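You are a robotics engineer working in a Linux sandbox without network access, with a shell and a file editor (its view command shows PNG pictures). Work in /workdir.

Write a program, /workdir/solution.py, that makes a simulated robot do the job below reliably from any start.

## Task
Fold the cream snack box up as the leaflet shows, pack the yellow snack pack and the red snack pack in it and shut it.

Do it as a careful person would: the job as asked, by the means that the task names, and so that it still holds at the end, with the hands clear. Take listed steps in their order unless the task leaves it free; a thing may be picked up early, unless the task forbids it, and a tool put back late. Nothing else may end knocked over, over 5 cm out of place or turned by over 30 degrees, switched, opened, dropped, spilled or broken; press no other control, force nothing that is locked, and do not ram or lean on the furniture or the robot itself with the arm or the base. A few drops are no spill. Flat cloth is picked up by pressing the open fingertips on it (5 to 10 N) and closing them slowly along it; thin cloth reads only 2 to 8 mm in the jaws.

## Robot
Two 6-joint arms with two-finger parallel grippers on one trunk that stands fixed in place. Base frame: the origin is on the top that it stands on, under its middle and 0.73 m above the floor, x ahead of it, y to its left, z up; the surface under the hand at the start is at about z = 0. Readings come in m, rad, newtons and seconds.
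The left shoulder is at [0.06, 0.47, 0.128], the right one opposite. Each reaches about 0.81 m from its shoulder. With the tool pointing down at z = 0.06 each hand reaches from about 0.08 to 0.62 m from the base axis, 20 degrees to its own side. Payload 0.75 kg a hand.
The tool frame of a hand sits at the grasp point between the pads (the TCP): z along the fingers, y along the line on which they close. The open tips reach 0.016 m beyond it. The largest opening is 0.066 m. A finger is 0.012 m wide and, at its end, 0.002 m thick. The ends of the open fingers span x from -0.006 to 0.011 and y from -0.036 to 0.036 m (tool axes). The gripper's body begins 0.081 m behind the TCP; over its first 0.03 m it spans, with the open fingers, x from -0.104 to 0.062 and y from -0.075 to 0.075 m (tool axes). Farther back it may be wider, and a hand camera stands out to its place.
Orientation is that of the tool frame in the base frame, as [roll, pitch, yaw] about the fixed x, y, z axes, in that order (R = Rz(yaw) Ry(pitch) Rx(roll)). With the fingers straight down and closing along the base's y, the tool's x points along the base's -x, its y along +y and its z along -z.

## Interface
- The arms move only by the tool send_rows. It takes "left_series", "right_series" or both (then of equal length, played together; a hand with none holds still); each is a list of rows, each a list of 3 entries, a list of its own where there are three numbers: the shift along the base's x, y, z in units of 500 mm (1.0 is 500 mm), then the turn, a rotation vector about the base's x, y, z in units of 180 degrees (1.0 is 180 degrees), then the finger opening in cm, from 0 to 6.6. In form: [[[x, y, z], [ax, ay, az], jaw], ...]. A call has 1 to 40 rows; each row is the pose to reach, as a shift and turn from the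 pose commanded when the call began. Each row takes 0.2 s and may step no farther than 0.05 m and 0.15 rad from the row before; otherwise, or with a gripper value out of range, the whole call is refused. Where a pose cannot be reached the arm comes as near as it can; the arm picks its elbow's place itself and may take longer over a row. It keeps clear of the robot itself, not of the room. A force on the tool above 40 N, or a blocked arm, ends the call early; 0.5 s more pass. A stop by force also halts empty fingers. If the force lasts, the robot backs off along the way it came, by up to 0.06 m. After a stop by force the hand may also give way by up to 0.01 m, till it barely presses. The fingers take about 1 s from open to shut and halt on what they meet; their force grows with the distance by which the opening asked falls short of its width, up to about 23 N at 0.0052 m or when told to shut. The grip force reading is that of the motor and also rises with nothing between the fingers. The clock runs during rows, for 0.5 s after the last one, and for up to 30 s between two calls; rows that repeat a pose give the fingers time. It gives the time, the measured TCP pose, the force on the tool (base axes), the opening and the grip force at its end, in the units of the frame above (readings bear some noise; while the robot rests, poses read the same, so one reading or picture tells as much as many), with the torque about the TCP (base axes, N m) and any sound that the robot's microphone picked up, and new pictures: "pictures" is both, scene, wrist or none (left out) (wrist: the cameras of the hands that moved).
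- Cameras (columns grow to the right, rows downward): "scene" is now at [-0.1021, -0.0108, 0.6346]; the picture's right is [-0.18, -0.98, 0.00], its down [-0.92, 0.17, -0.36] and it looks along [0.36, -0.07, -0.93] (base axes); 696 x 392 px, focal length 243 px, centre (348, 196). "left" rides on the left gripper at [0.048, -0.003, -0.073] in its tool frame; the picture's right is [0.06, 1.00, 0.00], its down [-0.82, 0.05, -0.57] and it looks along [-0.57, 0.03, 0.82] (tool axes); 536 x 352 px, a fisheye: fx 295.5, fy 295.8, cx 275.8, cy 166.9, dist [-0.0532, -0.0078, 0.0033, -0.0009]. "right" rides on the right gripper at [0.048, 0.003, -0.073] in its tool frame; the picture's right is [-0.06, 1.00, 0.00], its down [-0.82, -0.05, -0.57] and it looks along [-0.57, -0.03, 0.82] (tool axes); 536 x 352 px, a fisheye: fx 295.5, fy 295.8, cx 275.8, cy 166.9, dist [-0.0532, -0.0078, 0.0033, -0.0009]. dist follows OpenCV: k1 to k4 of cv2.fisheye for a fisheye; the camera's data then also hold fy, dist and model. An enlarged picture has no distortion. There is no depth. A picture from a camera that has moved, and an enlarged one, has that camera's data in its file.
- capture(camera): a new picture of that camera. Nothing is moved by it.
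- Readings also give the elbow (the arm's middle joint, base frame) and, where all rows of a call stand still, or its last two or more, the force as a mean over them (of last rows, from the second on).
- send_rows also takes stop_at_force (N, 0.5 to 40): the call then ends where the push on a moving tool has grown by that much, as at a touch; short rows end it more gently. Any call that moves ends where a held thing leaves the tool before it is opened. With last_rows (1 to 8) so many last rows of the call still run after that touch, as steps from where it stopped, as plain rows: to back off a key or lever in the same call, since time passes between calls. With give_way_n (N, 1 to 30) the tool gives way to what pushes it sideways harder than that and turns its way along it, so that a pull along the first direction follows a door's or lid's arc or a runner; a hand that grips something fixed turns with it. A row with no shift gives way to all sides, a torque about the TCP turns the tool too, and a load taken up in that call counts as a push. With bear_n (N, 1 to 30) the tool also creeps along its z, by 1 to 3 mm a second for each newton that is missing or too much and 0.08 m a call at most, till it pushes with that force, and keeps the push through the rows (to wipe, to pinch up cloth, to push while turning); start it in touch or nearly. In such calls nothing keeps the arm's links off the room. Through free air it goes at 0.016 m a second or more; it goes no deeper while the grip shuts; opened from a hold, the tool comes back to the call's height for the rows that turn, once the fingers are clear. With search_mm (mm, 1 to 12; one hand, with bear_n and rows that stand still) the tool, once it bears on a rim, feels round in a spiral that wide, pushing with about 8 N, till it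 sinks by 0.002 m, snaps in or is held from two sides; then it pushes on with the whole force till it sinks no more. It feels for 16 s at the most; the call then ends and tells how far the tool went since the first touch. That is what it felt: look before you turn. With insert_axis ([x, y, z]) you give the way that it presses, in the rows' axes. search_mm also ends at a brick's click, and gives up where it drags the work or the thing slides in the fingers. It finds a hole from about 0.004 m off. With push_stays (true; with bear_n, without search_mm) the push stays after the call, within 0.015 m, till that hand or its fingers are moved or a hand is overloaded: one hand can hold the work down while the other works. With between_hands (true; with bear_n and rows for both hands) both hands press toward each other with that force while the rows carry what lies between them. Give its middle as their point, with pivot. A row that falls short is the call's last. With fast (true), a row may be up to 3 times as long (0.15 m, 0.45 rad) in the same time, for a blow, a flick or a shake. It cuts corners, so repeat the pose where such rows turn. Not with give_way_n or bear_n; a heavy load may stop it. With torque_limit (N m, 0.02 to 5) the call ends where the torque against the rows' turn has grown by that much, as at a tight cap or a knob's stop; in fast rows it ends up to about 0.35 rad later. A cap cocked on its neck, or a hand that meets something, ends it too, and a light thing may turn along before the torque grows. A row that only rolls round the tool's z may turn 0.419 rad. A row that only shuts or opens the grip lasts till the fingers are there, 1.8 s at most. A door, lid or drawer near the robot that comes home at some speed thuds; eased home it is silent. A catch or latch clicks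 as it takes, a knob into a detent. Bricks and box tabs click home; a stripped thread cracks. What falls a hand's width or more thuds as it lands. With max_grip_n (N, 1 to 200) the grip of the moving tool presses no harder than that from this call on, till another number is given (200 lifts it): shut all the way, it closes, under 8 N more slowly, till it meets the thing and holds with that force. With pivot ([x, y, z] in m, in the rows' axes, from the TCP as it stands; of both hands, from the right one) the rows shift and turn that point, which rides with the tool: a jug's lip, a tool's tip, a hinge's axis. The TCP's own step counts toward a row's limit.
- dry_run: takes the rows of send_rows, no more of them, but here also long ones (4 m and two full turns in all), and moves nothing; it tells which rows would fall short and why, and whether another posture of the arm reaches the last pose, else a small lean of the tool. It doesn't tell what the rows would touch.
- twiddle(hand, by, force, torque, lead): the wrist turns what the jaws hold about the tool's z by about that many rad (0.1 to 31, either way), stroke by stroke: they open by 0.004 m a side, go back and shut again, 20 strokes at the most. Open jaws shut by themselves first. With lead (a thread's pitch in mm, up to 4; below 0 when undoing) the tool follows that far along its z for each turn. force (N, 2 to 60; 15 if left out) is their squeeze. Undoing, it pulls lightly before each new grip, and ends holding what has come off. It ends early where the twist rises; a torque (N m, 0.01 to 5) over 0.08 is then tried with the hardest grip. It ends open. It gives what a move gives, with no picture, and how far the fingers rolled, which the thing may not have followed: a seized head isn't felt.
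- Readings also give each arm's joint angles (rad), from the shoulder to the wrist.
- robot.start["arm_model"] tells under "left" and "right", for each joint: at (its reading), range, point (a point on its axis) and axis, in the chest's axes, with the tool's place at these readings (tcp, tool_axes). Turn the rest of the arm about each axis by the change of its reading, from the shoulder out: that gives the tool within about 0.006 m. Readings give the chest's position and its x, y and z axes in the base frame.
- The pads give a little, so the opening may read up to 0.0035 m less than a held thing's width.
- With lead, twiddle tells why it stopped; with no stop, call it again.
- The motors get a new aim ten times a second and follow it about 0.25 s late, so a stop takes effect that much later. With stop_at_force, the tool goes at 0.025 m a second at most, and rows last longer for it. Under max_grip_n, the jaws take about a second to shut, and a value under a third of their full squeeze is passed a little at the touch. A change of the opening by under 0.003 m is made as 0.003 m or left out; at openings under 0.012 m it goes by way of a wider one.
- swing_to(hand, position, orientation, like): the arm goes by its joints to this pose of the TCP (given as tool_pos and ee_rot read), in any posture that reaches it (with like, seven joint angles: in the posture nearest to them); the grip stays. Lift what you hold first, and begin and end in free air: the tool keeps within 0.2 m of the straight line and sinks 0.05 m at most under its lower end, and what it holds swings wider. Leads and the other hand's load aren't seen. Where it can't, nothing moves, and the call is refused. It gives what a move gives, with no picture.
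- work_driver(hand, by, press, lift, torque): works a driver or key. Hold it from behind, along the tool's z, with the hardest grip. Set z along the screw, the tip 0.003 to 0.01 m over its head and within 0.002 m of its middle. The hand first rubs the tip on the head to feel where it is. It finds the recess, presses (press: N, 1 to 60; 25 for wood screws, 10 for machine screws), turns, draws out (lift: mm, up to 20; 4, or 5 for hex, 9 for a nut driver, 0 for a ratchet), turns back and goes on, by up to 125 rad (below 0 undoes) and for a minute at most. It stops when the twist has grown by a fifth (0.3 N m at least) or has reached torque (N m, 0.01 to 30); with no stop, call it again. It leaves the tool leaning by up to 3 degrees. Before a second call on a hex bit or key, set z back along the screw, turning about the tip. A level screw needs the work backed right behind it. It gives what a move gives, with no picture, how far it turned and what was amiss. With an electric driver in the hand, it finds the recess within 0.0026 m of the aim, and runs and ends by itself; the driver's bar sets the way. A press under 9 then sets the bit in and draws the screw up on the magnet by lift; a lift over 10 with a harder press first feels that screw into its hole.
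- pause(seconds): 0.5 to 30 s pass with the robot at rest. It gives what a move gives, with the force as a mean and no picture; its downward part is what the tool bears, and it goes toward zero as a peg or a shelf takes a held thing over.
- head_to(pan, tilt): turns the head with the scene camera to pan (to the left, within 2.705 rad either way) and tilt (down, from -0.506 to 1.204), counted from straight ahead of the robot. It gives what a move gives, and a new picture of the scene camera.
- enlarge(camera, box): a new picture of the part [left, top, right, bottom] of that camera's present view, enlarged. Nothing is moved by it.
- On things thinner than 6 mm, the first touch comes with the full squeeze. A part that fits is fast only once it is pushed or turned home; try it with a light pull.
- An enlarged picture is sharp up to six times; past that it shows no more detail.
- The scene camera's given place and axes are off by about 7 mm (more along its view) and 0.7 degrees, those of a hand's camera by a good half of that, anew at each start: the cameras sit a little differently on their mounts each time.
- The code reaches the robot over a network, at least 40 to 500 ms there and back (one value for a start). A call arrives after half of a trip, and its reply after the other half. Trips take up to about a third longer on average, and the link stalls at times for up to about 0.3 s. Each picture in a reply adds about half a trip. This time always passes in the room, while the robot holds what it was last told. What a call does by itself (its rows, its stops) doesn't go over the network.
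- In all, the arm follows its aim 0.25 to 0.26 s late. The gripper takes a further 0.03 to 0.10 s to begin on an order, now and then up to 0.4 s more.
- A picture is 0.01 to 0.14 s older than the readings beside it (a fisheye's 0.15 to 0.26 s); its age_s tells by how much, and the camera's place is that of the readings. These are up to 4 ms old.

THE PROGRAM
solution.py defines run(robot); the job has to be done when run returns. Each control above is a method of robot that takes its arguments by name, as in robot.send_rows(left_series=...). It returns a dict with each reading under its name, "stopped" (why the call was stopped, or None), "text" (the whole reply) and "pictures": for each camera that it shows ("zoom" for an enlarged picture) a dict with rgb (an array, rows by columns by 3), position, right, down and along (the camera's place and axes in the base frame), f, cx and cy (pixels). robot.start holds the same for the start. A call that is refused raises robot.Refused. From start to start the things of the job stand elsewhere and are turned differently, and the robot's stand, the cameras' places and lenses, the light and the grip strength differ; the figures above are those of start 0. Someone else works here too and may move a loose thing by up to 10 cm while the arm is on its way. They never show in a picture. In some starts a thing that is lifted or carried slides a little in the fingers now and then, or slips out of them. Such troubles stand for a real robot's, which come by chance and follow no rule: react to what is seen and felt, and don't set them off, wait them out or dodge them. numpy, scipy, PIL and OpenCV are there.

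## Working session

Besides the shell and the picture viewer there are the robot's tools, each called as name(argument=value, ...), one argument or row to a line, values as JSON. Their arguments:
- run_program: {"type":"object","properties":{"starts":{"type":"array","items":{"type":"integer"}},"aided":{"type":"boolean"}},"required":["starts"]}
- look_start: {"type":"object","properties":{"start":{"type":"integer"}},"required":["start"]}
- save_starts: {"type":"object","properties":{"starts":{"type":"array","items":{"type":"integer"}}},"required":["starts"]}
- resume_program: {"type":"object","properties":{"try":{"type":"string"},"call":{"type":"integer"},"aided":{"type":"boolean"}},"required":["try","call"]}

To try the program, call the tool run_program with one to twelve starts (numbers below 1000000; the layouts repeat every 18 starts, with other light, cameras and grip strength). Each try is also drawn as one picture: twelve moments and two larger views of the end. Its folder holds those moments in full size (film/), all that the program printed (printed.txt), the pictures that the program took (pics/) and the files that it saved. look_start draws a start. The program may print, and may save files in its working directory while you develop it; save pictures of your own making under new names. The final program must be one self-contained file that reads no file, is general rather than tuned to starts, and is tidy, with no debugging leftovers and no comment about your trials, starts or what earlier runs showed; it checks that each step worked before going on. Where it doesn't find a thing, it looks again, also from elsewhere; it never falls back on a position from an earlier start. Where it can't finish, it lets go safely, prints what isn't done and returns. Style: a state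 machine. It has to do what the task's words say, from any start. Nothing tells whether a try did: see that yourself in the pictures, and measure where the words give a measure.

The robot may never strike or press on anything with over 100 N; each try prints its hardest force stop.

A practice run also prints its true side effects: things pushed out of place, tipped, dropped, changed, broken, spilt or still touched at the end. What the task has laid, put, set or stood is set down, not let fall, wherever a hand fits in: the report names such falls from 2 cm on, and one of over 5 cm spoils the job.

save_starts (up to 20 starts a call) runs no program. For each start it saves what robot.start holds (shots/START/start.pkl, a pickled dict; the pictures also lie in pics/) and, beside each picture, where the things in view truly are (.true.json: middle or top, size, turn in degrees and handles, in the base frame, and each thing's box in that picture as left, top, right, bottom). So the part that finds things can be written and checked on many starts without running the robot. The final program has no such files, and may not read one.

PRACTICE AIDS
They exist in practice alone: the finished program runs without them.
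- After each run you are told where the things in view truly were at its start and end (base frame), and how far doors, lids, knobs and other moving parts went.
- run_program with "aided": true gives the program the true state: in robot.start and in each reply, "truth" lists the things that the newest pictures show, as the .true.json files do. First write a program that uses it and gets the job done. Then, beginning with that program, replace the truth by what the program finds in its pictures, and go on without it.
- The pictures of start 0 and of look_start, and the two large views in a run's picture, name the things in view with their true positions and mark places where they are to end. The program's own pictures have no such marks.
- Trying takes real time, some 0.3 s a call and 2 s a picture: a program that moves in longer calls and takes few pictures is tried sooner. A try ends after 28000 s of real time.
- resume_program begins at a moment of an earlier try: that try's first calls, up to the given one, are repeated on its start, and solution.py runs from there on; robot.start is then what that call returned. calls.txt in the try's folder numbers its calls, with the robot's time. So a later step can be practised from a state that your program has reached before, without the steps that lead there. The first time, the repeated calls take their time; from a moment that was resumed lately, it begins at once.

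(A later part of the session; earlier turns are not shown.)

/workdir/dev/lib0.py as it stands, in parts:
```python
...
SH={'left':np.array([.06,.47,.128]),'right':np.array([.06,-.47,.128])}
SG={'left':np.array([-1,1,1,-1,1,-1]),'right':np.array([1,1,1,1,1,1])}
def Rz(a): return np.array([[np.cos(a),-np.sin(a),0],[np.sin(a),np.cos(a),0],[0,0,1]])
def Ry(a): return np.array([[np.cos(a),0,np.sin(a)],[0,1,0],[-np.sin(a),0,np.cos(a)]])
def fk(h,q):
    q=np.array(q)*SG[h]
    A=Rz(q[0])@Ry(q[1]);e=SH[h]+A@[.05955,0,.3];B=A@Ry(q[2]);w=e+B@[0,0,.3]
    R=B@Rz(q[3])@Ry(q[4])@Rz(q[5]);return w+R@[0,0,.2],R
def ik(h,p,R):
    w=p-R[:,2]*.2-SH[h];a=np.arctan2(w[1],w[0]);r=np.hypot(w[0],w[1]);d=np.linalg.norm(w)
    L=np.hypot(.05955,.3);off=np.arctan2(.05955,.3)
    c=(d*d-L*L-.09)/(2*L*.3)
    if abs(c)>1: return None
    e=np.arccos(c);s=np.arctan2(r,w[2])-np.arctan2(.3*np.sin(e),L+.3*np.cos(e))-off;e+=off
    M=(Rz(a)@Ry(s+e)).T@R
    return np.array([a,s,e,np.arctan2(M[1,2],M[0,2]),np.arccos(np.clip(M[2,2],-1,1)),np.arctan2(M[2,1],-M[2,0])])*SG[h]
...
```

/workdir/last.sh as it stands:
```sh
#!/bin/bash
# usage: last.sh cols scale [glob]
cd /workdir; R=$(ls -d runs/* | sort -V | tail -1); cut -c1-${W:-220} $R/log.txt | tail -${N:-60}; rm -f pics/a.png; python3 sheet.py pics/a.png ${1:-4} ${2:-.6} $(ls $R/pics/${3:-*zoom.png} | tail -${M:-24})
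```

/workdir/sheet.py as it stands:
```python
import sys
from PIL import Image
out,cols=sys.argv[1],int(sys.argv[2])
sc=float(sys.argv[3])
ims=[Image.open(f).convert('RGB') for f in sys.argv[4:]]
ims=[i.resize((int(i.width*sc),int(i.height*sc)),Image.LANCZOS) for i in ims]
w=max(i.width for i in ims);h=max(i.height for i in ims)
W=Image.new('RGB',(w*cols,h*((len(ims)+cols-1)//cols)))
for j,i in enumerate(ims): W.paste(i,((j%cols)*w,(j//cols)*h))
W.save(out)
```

run_program(
  starts=[6,24],
)

```text
start 6: the program ran to its end; ended at 283 s after 122 calls; force stops 0; side effects: none; picture: runs/011_start6/film.png
truly, at the start (base frame, m): cream snack box middle [0.135, -0.14, 0.002], turned -180.0 degrees; yellow snack pack middle [0.164, 0.227, 0.02], turned -94.0 degrees; cream snack box inside top [0.135, -0.142, 0.003], turned -180.0 degrees; red snack pack middle [0.16, 0.133, 0.02], turned -90.0 degrees; box leaflet middle [0.461, -0.215, 0.133], turned -86.0 degrees; cream snack box left side middle [0.255, -0.139, 0.002], turned to 0.0 degrees (shut 90.0, open 0.0); cream snack box left back ear middle [0.255, -0.251, 0.002], turned to 0.0 degrees (shut 90.0, open 0.0); cream snack box left front ear middle [0.254, -0.027, 0.002], turned to -0.0 degrees (shut 90.0, open 0.0); small board middle [0.162, 0.18, 0.005], turned -92.0 degrees; cream snack box back wall middle [0.135, -0.252, 0.002], turned to -0.0 degrees (shut 90.0, open 0.0); cream snack box front wall middle [0.135, -0.028, 0.002], turned to -0.0 degrees (shut 90.0, open 0.0); cream snack box inner wall middle [0.134, 0.03, 0.002], turned to -0.0 degrees (shut 90.0, open 0.0); cream snack box left lid wing middle [0.245, -0.362, 0.002], turned to 0.0 degrees (shut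 90.0, open 0.0); cream snack box wall top middle [0.135, 0.001, 0.002], turned to -0.0 degrees (shut 90.0, open 0.0); cream snack box lid middle [0.136, -0.359, 0.002], turned to 0.0 degrees (shut 90.0, open 0.0); cream snack box right side middle [0.015, -0.14, 0.002], turned to 0.0 degrees (shut 90.0, open 0.0)
truly, at the end (base frame, m): cream snack box middle [0.135, -0.14, 0.002], turned -180.0 degrees; yellow snack pack middle [0.164, 0.227, 0.02], turned -94.0 degrees; cream snack box inside top [0.135, -0.142, 0.003], turned -180.0 degrees; red snack pack middle [0.16, 0.133, 0.02], turned -90.0 degrees; cream snack box left front ear middle [0.254, -0.027, 0.002], turned to -0.0 degrees (shut 90.0, open 0.0); cream snack box front wall middle [0.135, -0.028, 0.002], turned to -0.0 degrees (shut 90.0, open 0.0); cream snack box wall top middle [0.135, 0.001, 0.002], turned to -0.0 degrees (shut 90.0, open 0.0); cream snack box inner wall middle [0.134, 0.03, 0.002], turned to -0.0 degrees (shut 90.0, open 0.0); cream snack box left side middle [0.255, -0.139, 0.002], turned to 0.0 degrees (shut 90.0, open 0.0); small board middle [0.162, 0.18, 0.005], turned -92.0 degrees; cream snack box right front ear middle [0.015, -0.028, 0.002], turned to -0.0 degrees (shut 90.0, open 0.0); cream snack box left back ear middle [0.255, -0.251, 0.002], turned to 0.0 degrees (shut 90.0, open 0.0); cream snack box right side middle [0.015, -0.14, 0.002], turned to 0.0 degrees (shut 90.0, open 0.0); cream snack box back wall middle [0.135, -0.252, 0.002], turned to -0.0 degrees (shut 90.0, open 0.0); box leaflet middle [0.461, -0.215, 0.133], turned -86.0 degrees; cream snack box left lid wing middle [0.245, -0.362, 0.002], turned to 0.0 degrees (shut 90.0, open 0.0)
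truly, parts that move: cream snack box left side turns from 90 (shut) to 0 (open) degrees: 0 at the start, 0 to 0 on the way, 0 at the end; cream snack box left back ear turns from 90 (shut) to 0 (open) degrees: 0 at the start, 0 to 0 on the way, 0 at the end; cream snack box left front ear turns from 90 (shut) to 0 (open) degrees: -0 at the start, -0 to -0 on the way, -0 at the end; cream snack box back wall turns from 90 (shut) to 0 (open) degrees: -0 at the start, -0 to -0 on the way, -0 at the end; cream snack box front wall turns from 90 (shut) to 0 (open) degrees: -0 at the start, -0 to -0 on the way, -0 at the end; cream snack box inner wall turns from 90 (shut) to 0 (open) degrees: -0 at the start, -0 to -0 on the way, -0 at the end; cream snack box left lid wing turns from 90 (shut) to 0 (open) degrees: 0 at the start, 0 to 0 on the way, 0 at the end; cream snack box wall top turns from 90 (shut) to 0 (open) degrees: -0 at the start, -0 to -0 on the way, -0 at the end

start 24: the program ran to its end; ended at 332 s after 122 calls; force stops 0; side effects: none; picture: runs/011_start24/film.png
truly, at the start (base frame, m): cream snack box middle [0.135, -0.14, 0.002], turned -180.0 degrees; yellow snack pack middle [0.164, 0.227, 0.02], turned -94.0 degrees; cream snack box inside top [0.135, -0.142, 0.003], turned -180.0 degrees; red snack pack middle [0.16, 0.133, 0.02], turned -90.0 degrees; box leaflet middle [0.461, -0.215, 0.133], turned -86.0 degrees; cream snack box left side middle [0.255, -0.139, 0.002], turned to 0.0 degrees (shut 90.0, open 0.0); cream snack box left back ear middle [0.255, -0.251, 0.002], turned to 0.0 degrees (shut 90.0, open 0.0); cream snack box left front ear middle [0.254, -0.027, 0.002], turned to -0.0 degrees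 (shut 90.0, open 0.0); cream snack box back wall middle [0.135, -0.252, 0.002], turned to -0.0 degrees (shut 90.0, open 0.0); small board middle [0.162, 0.18, 0.005], turned -92.0 degrees; cream snack box front wall middle [0.135, -0.028, 0.002], turned to -0.0 degrees (shut 90.0, open 0.0); cream snack box left lid wing middle [0.245, -0.362, 0.002], turned to 0.0 degrees (shut 90.0, open 0.0); cream snack box wall top middle [0.135, 0.001, 0.002], turned to -0.0 degrees (shut 90.0, open 0.0); cream snack box inner wall middle [0.134, 0.03, 0.002], turned to -0.0 degrees (shut 90.0, open 0.0); cream snack box lid middle [0.136, -0.359, 0.002], turned to 0.0 degrees (shut 90.0, open 0.0); cream snack box right side middle [0.015, -0.14, 0.002], turned to 0.0 degrees (shut 90.0, open 0.0)
truly, at the end (base frame, m): cream snack box middle [0.135, -0.14, 0.002], turned -180.0 degrees; yellow snack pack middle [0.164, 0.227, 0.02], turned -94.0 degrees; cream snack box inside top [0.135, -0.142, 0.003], turned -180.0 degrees; red snack pack middle [0.16, 0.133, 0.02], turned -90.0 degrees; cream snack box left front ear middle [0.254, -0.027, 0.002], turned to -0.0 degrees (shut 90.0, open 0.0); cream snack box front wall middle [0.135, -0.028, 0.002], turned to -0.0 degrees (shut 90.0, open 0.0); cream snack box wall top middle [0.135, 0.001, 0.002], turned to -0.0 degrees (shut 90.0, open 0.0); cream snack box inner wall middle [0.134, 0.03, 0.002], turned to -0.0 degrees (shut 90.0, open 0.0); cream snack box left side middle [0.255, -0.139, 0.002], turned to 0.0 degrees (shut 90.0, open 0.0); small board middle [0.162, 0.18, 0.005], turned -92.0 degrees; cream snack box right front ear middle [0.015, -0.028, 0.002], turned to -0.0 degrees (shut 90.0, open 0.0);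 cream snack box left back ear middle [0.255, -0.251, 0.002], turned to 0.0 degrees (shut 90.0, open 0.0); cream snack box right side middle [0.015, -0.14, 0.002], turned to 0.0 degrees (shut 90.0, open 0.0); cream snack box back wall middle [0.135, -0.252, 0.002], turned to -0.0 degrees (shut 90.0, open 0.0); box leaflet middle [0.461, -0.215, 0.133], turned -86.0 degrees; cream snack box left lid wing middle [0.245, -0.362, 0.002], turned to 0.0 degrees (shut 90.0, open 0.0)
truly, parts that move: cream snack box left side turns from 90 (shut) to 0 (open) degrees: 0 at the start, 0 to 0 on the way, 0 at the end; cream snack box left back ear turns from 90 (shut) to 0 (open) degrees: 0 at the start, 0 to 0 on the way, 0 at the end; cream snack box left front ear turns from 90 (shut) to 0 (open) degrees: -0 at the start, -0 to -0 on the way, -0 at the end; cream snack box back wall turns from 90 (shut) to 0 (open) degrees: -0 at the start, -0 to -0 on the way, -0 at the end; cream snack box front wall turns from 90 (shut) to 0 (open) degrees: -0 at the start, -0 to -0 on the way, -0 at the end; cream snack box left lid wing turns from 90 (shut) to 0 (open) degrees: 0 at the start, 0 to 0 on the way, 0 at the end; cream snack box wall top turns from 90 (shut) to 0 (open) degrees: -0 at the start, -0 to -0 on the way, -0 at the end; cream snack box inner wall turns from 90 (shut) to 0 (open) degrees: -0 at the start, -0 to -0 on the way, -0 at the end
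```

```bash
cd /workdir; grep '!!' runs/011*/log.txt | cut -c1-250 | head -5; N=3 M=12 ./last.sh 4 .6 '0[2-9]*_right.png'
```

```text
116  left t=319.0 p [165.3 -94.7  54.8] err [-4.3 -0.4 -5.9] rot [1.  0.1 0.1] F [-0.3, -0.3, 1.6] w 0.066 
118  left t=323.2 p [ 202.3 -107.4   81.8] err [ -1.1   4.6 -12.8] rot [ 1.5  0.4 -0.3] F [-2.3, 2.9, 0.7] w 0.066 
120  left t=329.6 p [220.5 -20.7  78. ] err [ 1.6  0.9 -4.9] rot [0.8 0.4 0.1] F [-0.2, -1.3, 1.0] w 0.066 
```

View /workdir/pics/a.png

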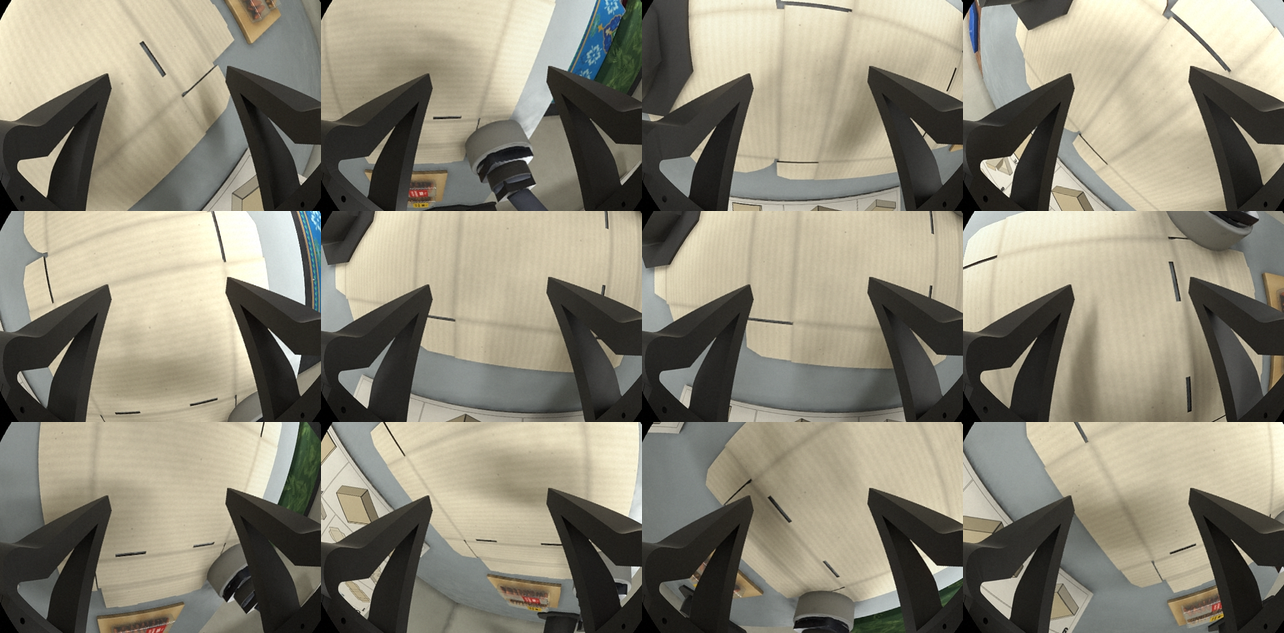

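```bash
cd /workdir; cat > dev/vis0.py <<'E'
import numpy as np, cv2, json, pickle, glob
from scipy.spatial.transform import Rotation as Rot
np.set_printoptions(precision=4,suppress=True,linewidth=200)
# half outline (x>0), mm
OUT=[(0,-191.8),(33.5,-191.8),(35.5,-194.8),(68.5,-194.8),(70.5,-191.8),(88.5,-191.8),(91.5,-144.4),(91.5,-137.6),(95.5,-137.6),(95.5,-91.6),(94,-86.6),(94,-83.3),(97,-83.3),(97,-141.8),(133,-141.8),(143,-123),(143,-83.3),(145,-83.3),(145,83.3),(143,83.3),(143,121),(133,140.5),(97,140.5),(97,83.3),(94,83.3),(94,137.6),(89.5,137.6),(89.5,144),(98,145.5),(106,150.5),(115,159.5),(124,173),(132,190),(132,278),(89.5,294),(89.5,300.8),(84.5,300.8),(73,343.3),(0,343.3)]
SLOT=[(33.5,-83),(33.5,-78),(70.5,-78),(70.5,-83),(33.5,-83)]
def samples(step=4):
    P=[];T=[];I=[]
    for sg in (1,-1):
        k=0
        for poly in (OUT,SLOT):
            for a,b in zip(poly[:-1],poly[1:]):
                a=np.array(a,float);b=np.array(b,float);L=np.linalg.norm(b-a);k+=1
                if L<4: continue
                n=max(1,int(L/step));t=(b-a)/L
                for s in (np.arange(n)+.5)/n:
                    p=a+(b-a)*s;P.append([p[0]*sg,p[1],3]);T.append([t[1]*sg,-t[0],0]);I.append(k-1)
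    return np.array(P)/1000,np.array(T),np.array(I)
class Cam:
    def __init__(s,d,rgb=None):
        s.p=np.array(d['position'],float);R=np.array([d['right'],d['down'],d['along']],float).T
        u,_,v=np.linalg.svd(R);s.R=u@v
        s.f=d['f'];s.fy=d.get('fy',d['f']);s.c=np.array([d['cx'],d['cy']]);s.k=d.get('dist') if d.get('model')=='fisheye' else None
        s.rgb=d['rgb'] if rgb is None else rgb
    def proj(s,P,p=None,R=None):
        d=(P-(s.p if p is None else p))@(s.R if R is None else R)
        if s.k is None: return d[...,:2]/np.maximum(d[...,2:],1e-3)*[s.f,s.fy]+s.c-.5
        r=np.hypot(d[...,0],d[...,1])+1e-12;t=np.minimum(np.arctan2(r,d[...,2]),1.5);k=s.k;t2=t*t
        td=t*(1+t2*(k[0]+t2*(k[1]+t2*(k[2]+t2*k[3]))))
        return d[...,:2]*(td/r)[...,None]*[s.f,s.fy]+s.c-.5
def load(f): return Cam(json.load(open(f[:-3]+'json')),cv2.imread(f)[...,::-1].copy())
def feature(rgb):
    a=rgb.astype('f');return cv2.GaussianBlur(a[...,0]*1.0-a[...,2]*.75,(0,0),.6), cv2.GaussianBlur(a.mean(2),(0,0),.6)
def edges(c,F,P,N,rng,mask=None):
    u=c.proj(P);T=np.cross([0,0,1],N);t=c.proj(P+T*1e-3)-u;n=np.stack([t[:,1],-t[:,0]],1);n/=np.linalg.norm(n,axis=1)[:,None]+1e-9
    n*=np.sign(((c.proj(P+N*1e-3)-u)*n).sum(1))[:,None]
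    s=np.arange(-rng-2,rng+2.01,.5);q=(u[:,None]+n[:,None]*s[None,:,None]).astype('f')
    v=cv2.remap(F[0],q[...,0],q[...,1],cv2.INTER_LINEAR,borderValue=np.nan)
    g=(v[:,:-2]-v[:,2:]);lev=np.maximum(v[:,:-2],15)
    g=np.nan_to_num(g)[:,2:-2];s=s[3:-3]
    if mask is not None:
        g=g*(cv2.remap(mask,q[:,3:-3,0],q[:,3:-3,1],cv2.INTER_NEAREST)>0)
    j=np.argmax(g*(1-.5*np.abs(s)/rng),1);i=np.arange(len(j));jj=np.clip(j,1,len(s)-2)
    for _ in range(2): jj=np.clip(jj+np.argmax(np.stack([g[i,jj-1],g[i,jj],g[i,jj+1]]),0)-1,1,len(s)-2)
    a,b,d=g[i,jj-1],g[i,jj],g[i,jj+1]
    off=s[jj]+.5*np.clip(.5*(a-d)/(a-2*b+d-1e-9),-1,1)
    ok=(b>5)&(b>=a)&(b>=d)&(a>0)&(d>0)
    return u+n*off[:,None],n,ok
def fit(cams,P,N,rngs=(25,15,8,4,3,2),masks=None):
    Fs=[feature(c.rgb) for c in cams]
    for rng in rngs:
        obs=[edges(c,F,P,N,rng,None if masks is None else masks[i]) for i,(c,F) in enumerate(zip(cams,Fs))]
        def res(x):
            Q=Rot.from_rotvec(x[3:]).as_matrix()
            return np.concatenate([((c.proj(P[ok],c.p+x[:3],Q@c.R)-u[ok])*n[ok]).sum(1) for c,(u,n,ok) in zip(cams,obs)])
        x=np.zeros(6);r0=res(x);J=np.stack([(res(x+e*1e-5)-r0)/1e-5 for e in np.eye(6)],1)
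        for sc in np.geomspace(rng*.7,max(.4,rng*.1),6):
            r=r0+J@x;w=1/(1+(r/sc)**2)**2
            H=J.T@(J*w[:,None])/sc**2+np.diag([1/.02**2]*3+[1/.1**2]*3);x=-np.linalg.solve(H,J.T@(w*r0)/sc**2)
        for c in cams: c.p=c.p+x[:3];c.R=Rot.from_rotvec(x[3:]).as_matrix()@c.R
    r=r0+J@x
    return obs,r,np.linalg.inv(H)
def place(P,N,c0,yaw):
    R=Rot.from_euler('z',yaw,degrees=True).as_matrix();return P@R.T+[c0[0],c0[1],0],N@R.T
E
cat > dev/t1.py <<'E'
from vis0 import *
P0,N0,I=samples(2);P,N=place(P0,N0,(.188,.069),-7.05)
cams=[load(f) for f in sorted(glob.glob('../runs/004_start14/pics/00[2-9]_zoom.png'))]
p0=cams[0].p.copy()
fit(cams[:3],P,N,(30,20,10,5,3))
for c in cams[3:]: c.p=cams[0].p.copy();c.R=cams[0].R.copy()
obs,r,C=fit(cams,P,N,(8,5,4))
print(cams[0].p-p0,np.median(abs(r)))
acc={}
for c,(u,n,ok) in zip(cams,obs):
    u0=c.proj(P);k=((c.proj(P+N*1e-3)-u0)*n).sum(1);d=((u-u0)*n).sum(1)/k
    for i in np.where(ok)[0]: acc.setdefault((I[i],P0[i,0]>0),[]).append((d[i],P0[i,0],P0[i,1]))
E=list(zip(OUT[:-1],OUT[1:]))+list(zip(SLOT[:-1],SLOT[1:]))
for k,e in enumerate(E):
    o=[]
    for s in (True,False):
        if (k,s) in acc:
            a=np.array(acc[k,s]);t=np.hypot(abs(a[:,1])*1000-e[0][0],a[:,2]*1000-e[0][1]);m=t<=np.median(t)
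            o.append('%5.1f %5.1f'%(np.median(a[m,0]),np.median(a[~m,0]) if (~m).any() else 0))
    if o: print(e,' | '.join(o))
E
cd dev; python3 t1.py
```

```text
[-0.0017 -0.006  -0.0056] 0.2885258795427956
((0, -191.8), (33.5, -191.8))   0.0   0.0 |   0.0   0.0
((35.5, -194.8), (68.5, -194.8))   0.0   0.0 |  -0.0  -0.0
((70.5, -191.8), (88.5, -191.8))   0.0   0.0 |   0.0  -0.0
((88.5, -191.8), (91.5, -144.4))  -0.4  -0.5 |  -0.3  -0.3
((91.5, -144.4), (91.5, -137.6))  -0.6  -0.6 |  -0.2  -0.3
((91.5, -137.6), (95.5, -137.6))  -0.4  -0.4 |  -0.4  -0.4
((95.5, -137.6), (95.5, -91.6))  -0.2  -0.1 |  -0.1  -0.1
((95.5, -91.6), (94, -86.6))  -0.1  -0.0 |   0.0   0.2
((97, -83.3), (97, -141.8))  -0.0  -0.1 |  -0.2  -0.1
((97, -141.8), (133, -141.8))   0.0   0.0 |   0.1   0.1
((133, -141.8), (143, -123))  -0.1  -0.4 |  -0.3  -0.4
((143, -123), (143, -83.3))   0.0  -0.1
((145, -83.3), (145, 83.3))   0.0   0.0 |  -0.4  -0.3
((143, 83.3), (143, 121))   0.1   0.2 |  -0.1  -0.2
((143, 121), (133, 140.5))   0.7   0.9 |   0.0   0.0
((133, 140.5), (97, 140.5))   1.7   1.6 |   0.7   0.7
((97, 140.5), (97, 83.3))  -0.1   0.0 |  -0.2  -0.2
((94, 83.3), (94, 137.6))  -0.0  -0.0 |   0.1   0.0
((94, 137.6), (89.5, 137.6))   1.0   0.0 |   0.2   0.4
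((89.5, 137.6), (89.5, 144))   0.3   0.3 |   1.0   1.1
((89.5, 144), (98, 145.5))  -0.4  -0.6 |   0.6   0.2
((98, 145.5), (106, 150.5))  -0.8  -0.8 |   0.1  -0.0
((106, 150.5), (115, 159.5))  -0.7  -1.0 |   0.0  -0.3
((115, 159.5), (124, 173))  -0.9  -1.0 |  -0.3  -0.4
((124, 173), (132, 190))  -0.6  -0.3 |  -0.2  -0.0
((132, 190), (132, 278))   0.6   0.8 |   0.4   0.4
((132, 278), (89.5, 294))   0.3   0.3 |  -1.4  -0.8
((89.5, 294), (89.5, 300.8))   0.7   0.6 |   0.8   0.9
((89.5, 300.8), (84.5, 300.8))   0.3   0.3 |  -0.9  -0.8
((84.5, 300.8), (73, 343.3))   0.2   0.1 |   0.1  -0.0
((73, 343.3), (0, 343.3))   0.0  -0.2 |  -0.7  -0.5
((33.5, -83), (33.5, -78))  -0.3   0.0 |   0.0   0.0
((33.5, -78), (70.5, -78))  -1.2  -1.3 |  -1.2  -1.1
((70.5, -78), (70.5, -83))   0.6   0.7 |   0.3   0.2
((70.5, -83), (33.5, -83))   1.6   1.6 |   1.5   1.5
```

```bash
cd /workdir/dev; python3 - <<'E'
s=open('vis0.py').read()
s=s.replace("(133,140.5),(97,140.5)","(133,141.5),(97,141.5)").replace("SLOT=[(33.5,-83),(33.5,-78),(70.5,-78),(70.5,-83),(33.5,-83)]","SLOT=[(33.5,-81.5),(33.5,-76.8),(70.1,-76.8),(70.1,-81.5),(33.5,-81.5)]").replace("(88.5,-191.8),(91.5,-144.4),(91.5,-137.6),(95.5,-137.6),(95.5,-91.6)","(88.2,-191.8),(91.1,-144.4),(91.1,-137.2),(95.4,-137.2),(95.4,-91.6)").replace("(132,190),(132,278)","(132.4,191),(132.4,278)")
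open('vis0.py','w').write(s)
E
cat > t2.py <<'E'
from vis0 import *
import sys
P0,N0,I=samples(2);P,N=place(P0,N0,(.135,-.140),180.1)
for st in (6,24):
    D=pickle.load(open(f'../runs/011_start{st}/data.pkl','rb'));out=[];ims=[]
    masks={}
    for h in ('left','right'):
        m=np.percentile([d['pic']['rgb'].mean(2) for d in D if d['h']==h],90,axis=0)
        masks[h]=cv2.erode((m>110).astype('u1'),np.ones((7,7)))
    for d in D:
        h=d['h'];c=Cam(d['pic']);p0,R0=c.p.copy(),c.R.copy()
        vis=((P-c.p)@c.R[:,2]>0.02)&(np.hypot(P[:,0]-.06,P[:,1]+.47)>.12)&(np.hypot(P[:,0],P[:,1])>.06)
        obs,r,C=fit([c],P[vis],N[vis],(24,18,12,8,4,3,2),[masks[h]])
        sd=np.sqrt(np.diag(C))
        e=np.degrees(Rot.from_matrix(c.R@R0.T).as_rotvec())
        Rt=Rot.from_euler('xyz',d['r'][h+'_ee_rot']).as_matrix();tip=np.array(d['r'][h+'_tool_pos'])+Rt[:,2]*.016
        tt=c.p+c.R@R0.T@(tip-p0)
        if len(out)%4==0: print(st,h,len(r),'%.2f %.2f'%(np.median(abs(r)),np.mean(abs(r)<.7)),np.round((c.p-p0)*1e3,1),np.round(e,1),'tip',np.round((tt-tip)*1e3,1),'sd',np.round(sd[:3]*1e3,2))
        out.append(dict(h=h,r=d['r'],p0=p0,R0=R0,p=c.p,R=c.R,C=C,q=np.mean(abs(r)<.7),n=len(r),cmd=d['cmd']))
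        im=c.rgb[...,::-1].copy()
        for u in c.proj(P[vis]): cv2.circle(im,(int(round(u[0])),int(round(u[1]))),0,(0,0,255))
        ims.append(im)
    pickle.dump(out,open(f'fit{st}.pkl','wb'))
    print(np.round([o['q'] for o in out],1))
cv2.imwrite('../pics/a.png',np.vstack([np.hstack(ims[i:i+2]) for i in (0,30)]))
E
python3 t2.py
```

```text
6 right 336 0.12 0.98 [-10.1   5.   -2.6] [ 3.3  2.3 -0.5] tip [-13.8   9.6  -6.3] sd [0.35 0.24 0.17]
6 right 311 0.15 0.95 [-5.   7.3  2. ] [ 3.5 -0.7 -0.8] tip [-4.3 13.   0.1] sd [0.16 0.13 0.13]
6 right 325 0.13 0.99 [-9.4  5.7  0.2] [ 3.  -0.3 -0.6] tip [-8.4 10.3  2.7] sd [0.3  0.14 0.17]
6 right 226 0.16 0.96 [-11.3   3.8  -3.6] [ 3.5  1.5 -0.8] tip [-14.1   9.9  -4.2] sd [0.3  0.18 0.1 ]
6 right 229 0.13 1.00 [-1.6  3.   1.3] [ 1.1 -2.3 -2.6] tip [4.  4.1 2.7] sd [0.37 0.15 0.43]
6 right 379 0.19 0.98 [-11.6   5.5  -3.1] [ 3.   1.5 -0.1] tip [-14.2  10.8  -2.6] sd [0.19 0.19 0.07]
6 right 379 0.15 0.99 [-7.7  3.9 -1.8] [ 3.4 -0.4 -0.6] tip [-6.7  9.3  0. ] sd [0.21 0.17 0.15]
6 left 558 0.17 0.96 [-1.4 -4.5 -9.2] [ 2.5 -2.1 -0.6] tip [  0.8  -0.9 -13.3] sd [0.08 0.11 0.13]
6 left 558 0.24 0.94 [ 0.7 -5.  -8.1] [ 2.3 -3.3 -0.1] tip [  5.9  -1.4 -10.4] sd [0.12 0.09 0.13]
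6 left 599 0.21 0.97 [-0.7 -3.9 -9.5] [ 2.1 -2.3 -0.3] tip [  2.5  -0.7 -12.5] sd [0.06 0.11 0.11]
6 left 473 0.19 0.93 [ 2.4 -4.9 -8.7] [ 1.6 -3.6  0.1] tip [ 7.8 -2.4 -8.6] sd [0.12 0.06 0.11]
6 left 550 0.24 0.95 [ 0.1 -3.2 -8.5] [ 1.7 -2.8  0.2] tip [  4.6  -0.7 -11.1] sd [0.09 0.09 0.09]
6 left 369 0.14 0.95 [ -2.3  -2.7 -14.7] [ 2.6 -2.3 -2.2] tip [ -0.7   0.6 -16.4] sd [0.12 0.07 0.08]
6 left 310 0.24 0.93 [  2.   -2.3 -12. ] [ 2.2 -3.4 -1. ] tip [  7.4   1.2 -12.4] sd [0.16 0.12 0.1 ]
[1.  1.  0.9 1.  1.  1.  1.  1.  1.  0.9 1.  1.  1.  1.  1.  1.  1.  1.  1.  1.  1.  1.  1.  1.  1.  1.  1.  1.  1.  0.9 1.  0.8 0.9 1.  1.  0.9 1.  1.  1.  1.  0.9 0.9 1.  0.9 0.9 1.  1.  1.  0.9
 1.  1.  1.  0.9 0.9 1.  1. ]
24 right 326 0.11 0.98 [-8.8 -0.4 -5.4] [ 3.5  1.8 -1. ] tip [-12.4   4.3  -9. ] sd [0.26 0.21 0.13]
24 right 302 0.15 0.95 [-7.5  3.1 -2. ] [ 3.5 -0.9 -1.6] tip [-6.9  8.8 -3.9] sd [0.16 0.13 0.12]
24 right 326 0.15 0.98 [-7.   4.  -4.5] [ 3.1 -0.1 -1.3] tip [-5.8  8.6 -2. ] sd [0.29 0.14 0.17]
24 right 243 0.17 0.97 [-10.8   0.1  -8.4] [ 3.4  1.1 -1.4] tip [-13.1   6.4  -9.2] sd [0.27 0.17 0.09]
24 right 236 0.13 1.00 [-3.8  2.2 -3.4] [ 1.3 -2.  -3.2] tip [ 1.7  3.3 -1.9] sd [0.32 0.15 0.4 ]
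24 right 364 0.16 0.98 [-9.5  2.6 -7.5] [ 3.1  1.4 -0.9] tip [-11.9   8.1  -7.1] sd [0.18 0.17 0.06]
24 right 358 0.15 0.97 [-7.2  4.2 -7. ] [ 3.2 -0.2 -1.2] tip [-6.2  9.7 -5.2] sd [0.22 0.17 0.16]
24 left 545 0.19 0.95 [-1.  -4.8 -2.4] [ 2.6 -2.3 -0.9] tip [ 1.1 -0.7 -6.8] sd [0.1  0.13 0.16]
24 left 561 0.22 0.96 [ 1.5 -8.5 -1.7] [ 2.5 -3.1 -0.3] tip [ 6.2 -4.5 -4.2] sd [0.13 0.1  0.15]
24 left 589 0.21 0.97 [-1.5 -4.5 -2.8] [ 2.4 -2.5 -0.5] tip [ 1.9 -0.5 -6.2] sd [0.07 0.12 0.13]
24 left 387 0.11 0.99 [ 0.4 -7.5 -3.6] [ 1.8 -4.1 -0.2] tip [ 6.3 -5.  -3.3] sd [0.31 0.06 0.3 ]
24 left 508 0.20 0.94 [-1.2 -4.7 -2. ] [ 1.9 -2.9 -0. ] tip [ 3.4 -1.7 -4.7] sd [0.1  0.1  0.09]
24 left 381 0.16 0.93 [ 2.2 -1.5 -9.7] [ 2.4 -2.2 -2.4] tip [  3.4   1.6 -11.3] sd [0.12 0.07 0.08]
24 left 272 0.17 0.97 [ 5.5 -5.2 -6.2] [ 2.  -3.2 -1.3] tip [10.3 -1.9 -6.6] sd [0.17 0.18 0.09]
[1.  1.  0.9 0.9 1.  1.  1.  1.  1.  0.9 1.  1.  1.  1.  1.  1.  1.  1.  1.  1.  1.  1.  1.  1.  1.  1.  1.  1.  1.  1.  1.  1.  1.  0.9 1.  1.  1.  1.  1.  1.  1.  0.9 1.  0.9 0.9 1.  1.  1.  0.9
 1.  1.  1.  1.  1.  1.  1. ]
```

View /workdir/pics/a.png

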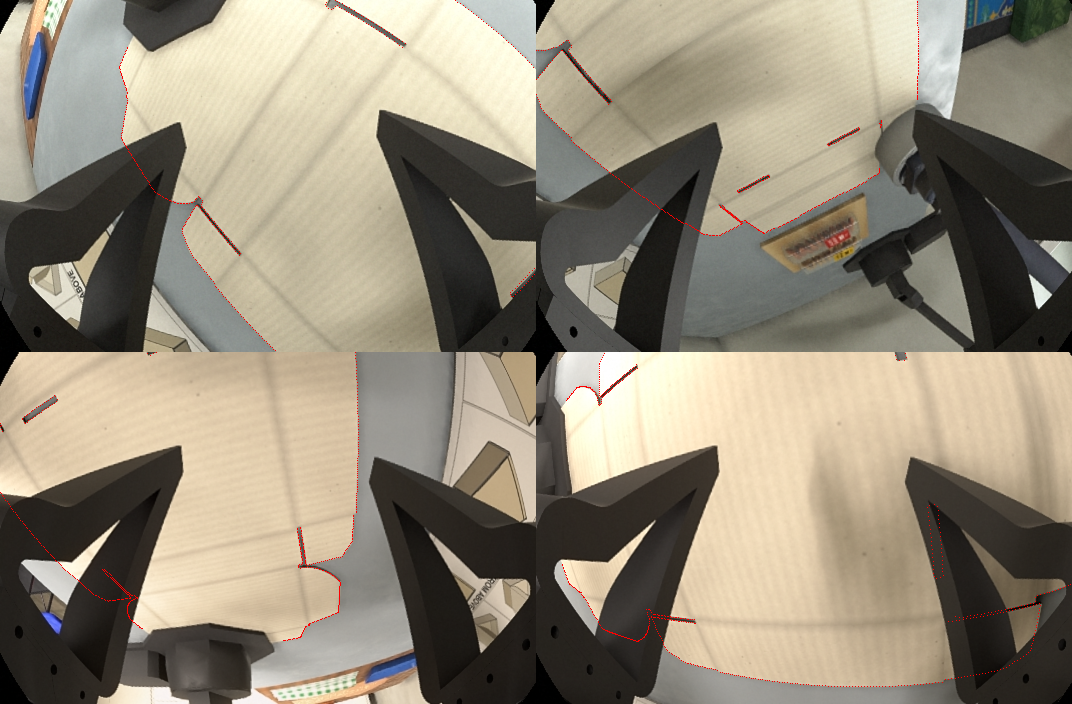

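```bash
cd /workdir/dev; cat > t3.py <<'E'
exec(open('lib0.py').read())
from scipy.optimize import least_squares
def chain(h,q):
    q=np.array(q)*SG[h]
    A0=Rz(q[0]);A=A0@Ry(q[1]);e=SH[h]+A@[.05955,0,.3];B=A@Ry(q[2]);w=e+B@[0,0,.3]
    C=B@Rz(q[3]);D=C@Ry(q[4]);R=D@Rz(q[5])
    ax=np.array([A0[:,2],A[:,1],B[:,1],B[:,2],D[:,1],R[:,2]])*SG[h][:,None];pt=np.array([SH[h],SH[h],e,w,w,w])
    return ax,pt,e,w,R
def grav(h,q):
    ax,pt,e,w,R=chain(h,q)
    ms=[(.8,(SH[h]+e)/2+(e-SH[h])*.15,2),(.32,e+(w-e)*.35,3),(.41,e+(w-e)*.8,4),(.12,w+R[:,2]*.045,5),(.45,w+R@[-.015,0,.10],6)]
    t=np.zeros(6)
    for m,c,k in ms: t[:k]+=(np.cross(c-pt[:k],[0,0,-9.81*m])*ax[:k]).sum(1)
    return t
np.set_printoptions(precision=2)
for st in (6,24):
  F=pickle.load(open(f'fit{st}.pkl','rb'))
  for h in SH:
    D=[d for d in F if d['h']==h and d['q']>.88]
    for d in D:
        p=np.array(d['r'][h+'_tool_pos']);R=Rot.from_euler('xyz',d['r'][h+'_ee_rot']).as_matrix()
        d['qq']=ik(h,p,R);d['g']=grav(h,d['qq']);d['cp']=R.T@(d['p0']-p);d['cR']=R.T@d['R0']
        d['dq']=ik(h,*d['cmd'][:2])-d['qq']
    def res(x,mode,raw=False):
        o=[]
        for d in D:
            q=d['qq']+x[:6]
            if mode>0: q=q+x[15:21]*d['g']
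            if mode>1: q=q+x[21:27]*np.tanh(d['g']/.05)
            if mode>2: q=q+x[27:33]*np.sin(d['qq'])+x[33:39]*np.cos(d['qq'])
            p,R=fk(h,q)
            cp=p+R@(d['cp']+x[6:9]);cR=R@Rot.from_rotvec(x[9:12]).as_matrix()@d['cR']
            e=np.r_[cp-d['p']-[x[12],x[13],0],Rot.from_matrix(cR@d['R'].T).as_rotvec()]
            o.append(np.r_[e[:3]*1e3,np.degrees(e[3:])] if raw else np.r_[e[:3]/.0005,e[3:]/.003])
        return np.array(o) if raw else np.r_[np.concatenate(o),x/np.r_[[.05]*6,[.004]*3,[.01]*3,[.0005]*3,[.05]*6,[.02]*18]]
    for mode in (0,1,2,3):
        x=least_squares(res,np.zeros(39),args=(mode,)).x
        print(st,h,mode,'rms',res(x,mode,True).std(0),'off',np.degrees(x[:6]),'cam',x[6:9]*1e3,np.degrees(x[9:12]),'c',np.degrees(x[15:21]) if mode else '',np.degrees(x[21:27]) if mode>1 else '')
E
python3 t3.py
```

```text
6 left 0 rms [0.59 0.59 0.57 0.17 0.2  0.08] off [ 0.77  1.18 -0.75 -3.71  0.96  0.96] cam [-1.74 -0.08  3.75] [-0.3  -0.48 -0.06] c  
6 left 1 rms [0.6  0.53 0.52 0.17 0.2  0.08] off [ 0.77  1.33  0.39 -3.78  0.91  0.96] cam [-1.57 -0.17  3.25] [-0.27 -0.47 -0.05] c [-0.   -0.01 -0.42 -0.99  0.49 -3.93] 
6 left 2 rms [0.6  0.52 0.52 0.16 0.19 0.09] off [ 0.77  1.16  0.37 -3.79  0.88  0.97] cam [-1.52 -0.18  3.12] [-0.26 -0.46 -0.05] c [ 0.   -0.01 -0.42 -0.83  0.63 -0.16] [-0.    0.19  0.06 -0.05 -0.03 -0.42]
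6 left 3 rms [0.48 0.48 0.53 0.11 0.17 0.1 ] off [ 0.7   1.16  0.26 -3.9   0.34  1.  ] cam [-1.2  -0.23  1.84] [-0.29 -0.41 -0.06] c [-0.    0.12 -0.63 -1.84  1.82 -0.02] [-0.    0.19  0.04 -0.04  0.05 -0.22]
6 right 0 rms [0.57 0.81 0.72 0.12 0.2  0.12] off [-0.23 -0.27  0.34  1.82 -3.07 -0.91] cam [ 1.09  1.96 -1.58] [ 0.05  0.18 -0.15] c  
6 right 1 rms [0.55 0.83 0.66 0.12 0.2  0.11] off [-0.23 -0.58  0.07  1.84 -3.04 -0.91] cam [ 1.01  1.92 -1.39] [ 0.07  0.17 -0.16] c [-0.    0.05  0.13  0.43  0.07 -1.03] 
6 right 2 rms [0.56 0.83 0.66 0.12 0.2  0.11] off [-0.23 -0.5   0.07  1.84 -3.04 -0.91] cam [ 0.99  1.91 -1.4 ] [ 0.07  0.16 -0.16] c [-0.    0.05  0.13  0.11 -0.15  0.35] [-0.   -0.08  0.01  0.05  0.04 -0.11]
6 right 3 rms [0.59 0.68 0.62 0.14 0.2  0.13] off [ 0.9  -0.19  0.36  1.49 -3.6  -0.99] cam [ 1.11  1.91 -1.65] [ 0.07  0.24 -0.16] c [-0.   -0.16  0.17 -1.59 -0.85  0.37] [-0.   -0.03  0.06  0.09  0.06 -0.15]
24 left 0 rms [0.59 0.64 0.63 0.16 0.23 0.1 ] off [ 0.78  1.3  -0.91 -3.75  0.98  0.82] cam [-3.61 -0.59 -3.08] [-0.16 -0.28  0.01] c  
24 left 1 rms [0.61 0.62 0.58 0.16 0.21 0.09] off [ 0.78  1.55  0.36 -3.88  0.94  0.83] cam [-3.4  -0.69 -3.92] [-0.12 -0.29  0.02] c [-0.   -0.01 -0.47 -1.56  0.31 -2.44] 
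24 left 2 rms [0.63 0.6  0.58 0.16 0.2  0.09] off [ 0.78  1.34  0.3  -3.88  0.93  0.83] cam [-3.37 -0.69 -4.  ] [-0.12 -0.29  0.01] c [ 0.   -0.01 -0.46 -1.23  0.88 -0.02] [ 0.    0.21  0.05 -0.06 -0.08 -0.25]
24 left 3 rms [0.54 0.6  0.6  0.14 0.18 0.1 ] off [ 0.98  0.8   0.97 -3.73  0.22  0.82] cam [-3.08 -0.76 -5.18] [-0.15 -0.24  0.  ] c [ 0.    0.25 -0.84 -2.05  1.99  0.09] [-0.    0.13  0.16 -0.07 -0.   -0.1 ]
24 right 0 rms [0.65 0.8  0.72 0.15 0.2  0.15] off [-0.21 -0.34  0.44  1.79 -3.18 -0.48] cam [ 0.19 -1.46  2.55] [-0.24  0.16  0.09] c  
24 right 1 rms [0.66 0.83 0.66 0.15 0.21 0.12] off [-0.22 -0.67  0.3   1.81 -3.16 -0.49] cam [ 0.12 -1.49  2.7 ] [-0.22  0.15  0.1 ] c [-0.    0.06  0.09  0.35  0.07 -2.35] 
24 right 2 rms [0.67 0.83 0.66 0.15 0.21 0.12] off [-0.21 -0.58  0.27  1.82 -3.17 -0.49] cam [ 0.1  -1.5   2.65] [-0.22  0.15  0.1 ] c [-0.    0.06  0.09 -0.09  0.1   0.28] [-0.   -0.09  0.04  0.06 -0.01 -0.22]
24 right 3 rms [0.68 0.64 0.63 0.16 0.22 0.14] off [ 0.87 -0.79  1.19  1.6  -3.92 -0.59] cam [ 0.19 -1.54  2.27] [-0.21  0.2   0.07] c [-0.   -0.08  0.01 -1.1  -0.74  0.18] [ 0.   -0.13  0.19  0.1   0.03 -0.38]
```

```bash
cd /workdir/dev
cat > t4.py <<'E'
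src=open('t3.py').read().split('np.set_printoptions(precision=2)')[0];exec(src)
import matplotlib
E
cat > t4.py <<'E'
src=open('t3.py').read().split('np.set_printoptions(precision=2)')[0];exec(src)
np.set_printoptions(precision=2)
for h in SH:
  for st in (6,24):
    F=pickle.load(open(f'fit{st}.pkl','rb'))
    D=[d for d in F if d['h']==h];G=[];E=[]
    for d in D:
        p=np.array(d['r'][h+'_tool_pos']);R=Rot.from_euler('xyz',d['r'][h+'_ee_rot']).as_matrix()
        q=ik(h,p,R);G.append(grav(h,q));E.append(np.degrees(ik(h,*d['cmd'][:2])-q))
    G=np.array(G);E=np.array(E)
    for j in range(6):
        k=np.polyfit(G[:,j],E[:,j],1) if j else [0,0]
        print(h,st,j,'g %.2f..%.2f'%(G[:,j].min(),G[:,j].max()),'slope %.2f off %.2f'%tuple(k),'res',np.percentile(E[:,j]-np.polyval(k,G[:,j]),[0,25,50,75,100]))
E
python3 t4.py
```

```text
left 6 0 g 0.00..0.00 slope 0.00 off 0.00 res [-0.63 -0.31 -0.1   0.25  0.37]
left 6 1 g 5.96..7.80 slope -0.77 off 4.36 res [-1.26 -0.38  0.08  0.5   0.86]
left 6 2 g 2.74..3.16 slope -0.02 off -0.15 res [-1.1  -0.2   0.04  0.24  1.07]
left 6 3 g -0.22..0.07 slope -1.95 off -0.05 res [-0.32 -0.12 -0.01  0.14  0.29]
left 6 4 g -0.03..0.21 slope -0.64 off -0.11 res [-0.59 -0.18 -0.02  0.16  0.59]
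left 6 5 g -0.03..0.04 slope -9.83 off -0.13 res [-0.53 -0.2  -0.06  0.26  0.58]
left 24 0 g 0.00..0.00 slope 0.00 off 0.00 res [-0.49 -0.31 -0.05  0.27  0.46]
left 24 1 g 5.95..7.77 slope -0.57 off 2.97 res [-0.9  -0.39 -0.02  0.39  0.97]
left 24 2 g 2.73..3.15 slope -0.64 off 1.58 res [-0.96 -0.36  0.    0.42  0.86]
left 24 3 g -0.22..0.07 slope -1.22 off -0.04 res [-0.33 -0.12  0.02  0.1   0.29]
left 24 4 g -0.04..0.21 slope -0.67 off -0.02 res [-0.51 -0.24 -0.02  0.17  0.69]
left 24 5 g -0.03..0.04 slope -6.61 off -0.07 res [-0.6  -0.21 -0.03  0.17  0.75]
right 6 0 g 0.00..0.00 slope 0.00 off 0.00 res [-0.44 -0.21 -0.13  0.2   0.44]
right 6 1 g 1.66..6.24 slope -0.06 off -0.12 res [-0.38 -0.12  0.01  0.16  0.61]
right 6 2 g 2.02..2.85 slope -0.23 off 0.44 res [-0.79 -0.19  0.04  0.17  0.48]
right 6 3 g -0.23..0.21 slope -0.98 off 0.03 res [-0.31 -0.07  0.    0.08  0.32]
right 6 4 g -0.31..0.17 slope -0.68 off -0.11 res [-0.49 -0.15  0.    0.17  0.47]
right 6 5 g -0.04..0.04 slope -5.07 off -0.05 res [-0.63 -0.17 -0.04  0.24  0.56]
right 24 0 g 0.00..0.00 slope 0.00 off 0.00 res [-0.78 -0.32 -0.14  0.34  0.77]
right 24 1 g 1.60..6.24 slope -0.08 off -0.03 res [-0.67 -0.26  0.01  0.23  0.76]
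right 24 2 g 2.00..2.85 slope -0.59 off 1.30 res [-0.83 -0.06  0.03  0.12  0.44]
right 24 3 g -0.23..0.21 slope -2.21 off 0.02 res [-0.35 -0.1  -0.01  0.11  0.42]
right 24 4 g -0.31..0.17 slope -0.52 off -0.05 res [-0.21 -0.14 -0.04  0.14  0.38]
right 24 5 g -0.04..0.04 slope -5.39 off -0.10 res [-0.85 -0.3   0.01  0.22  0.97]
```

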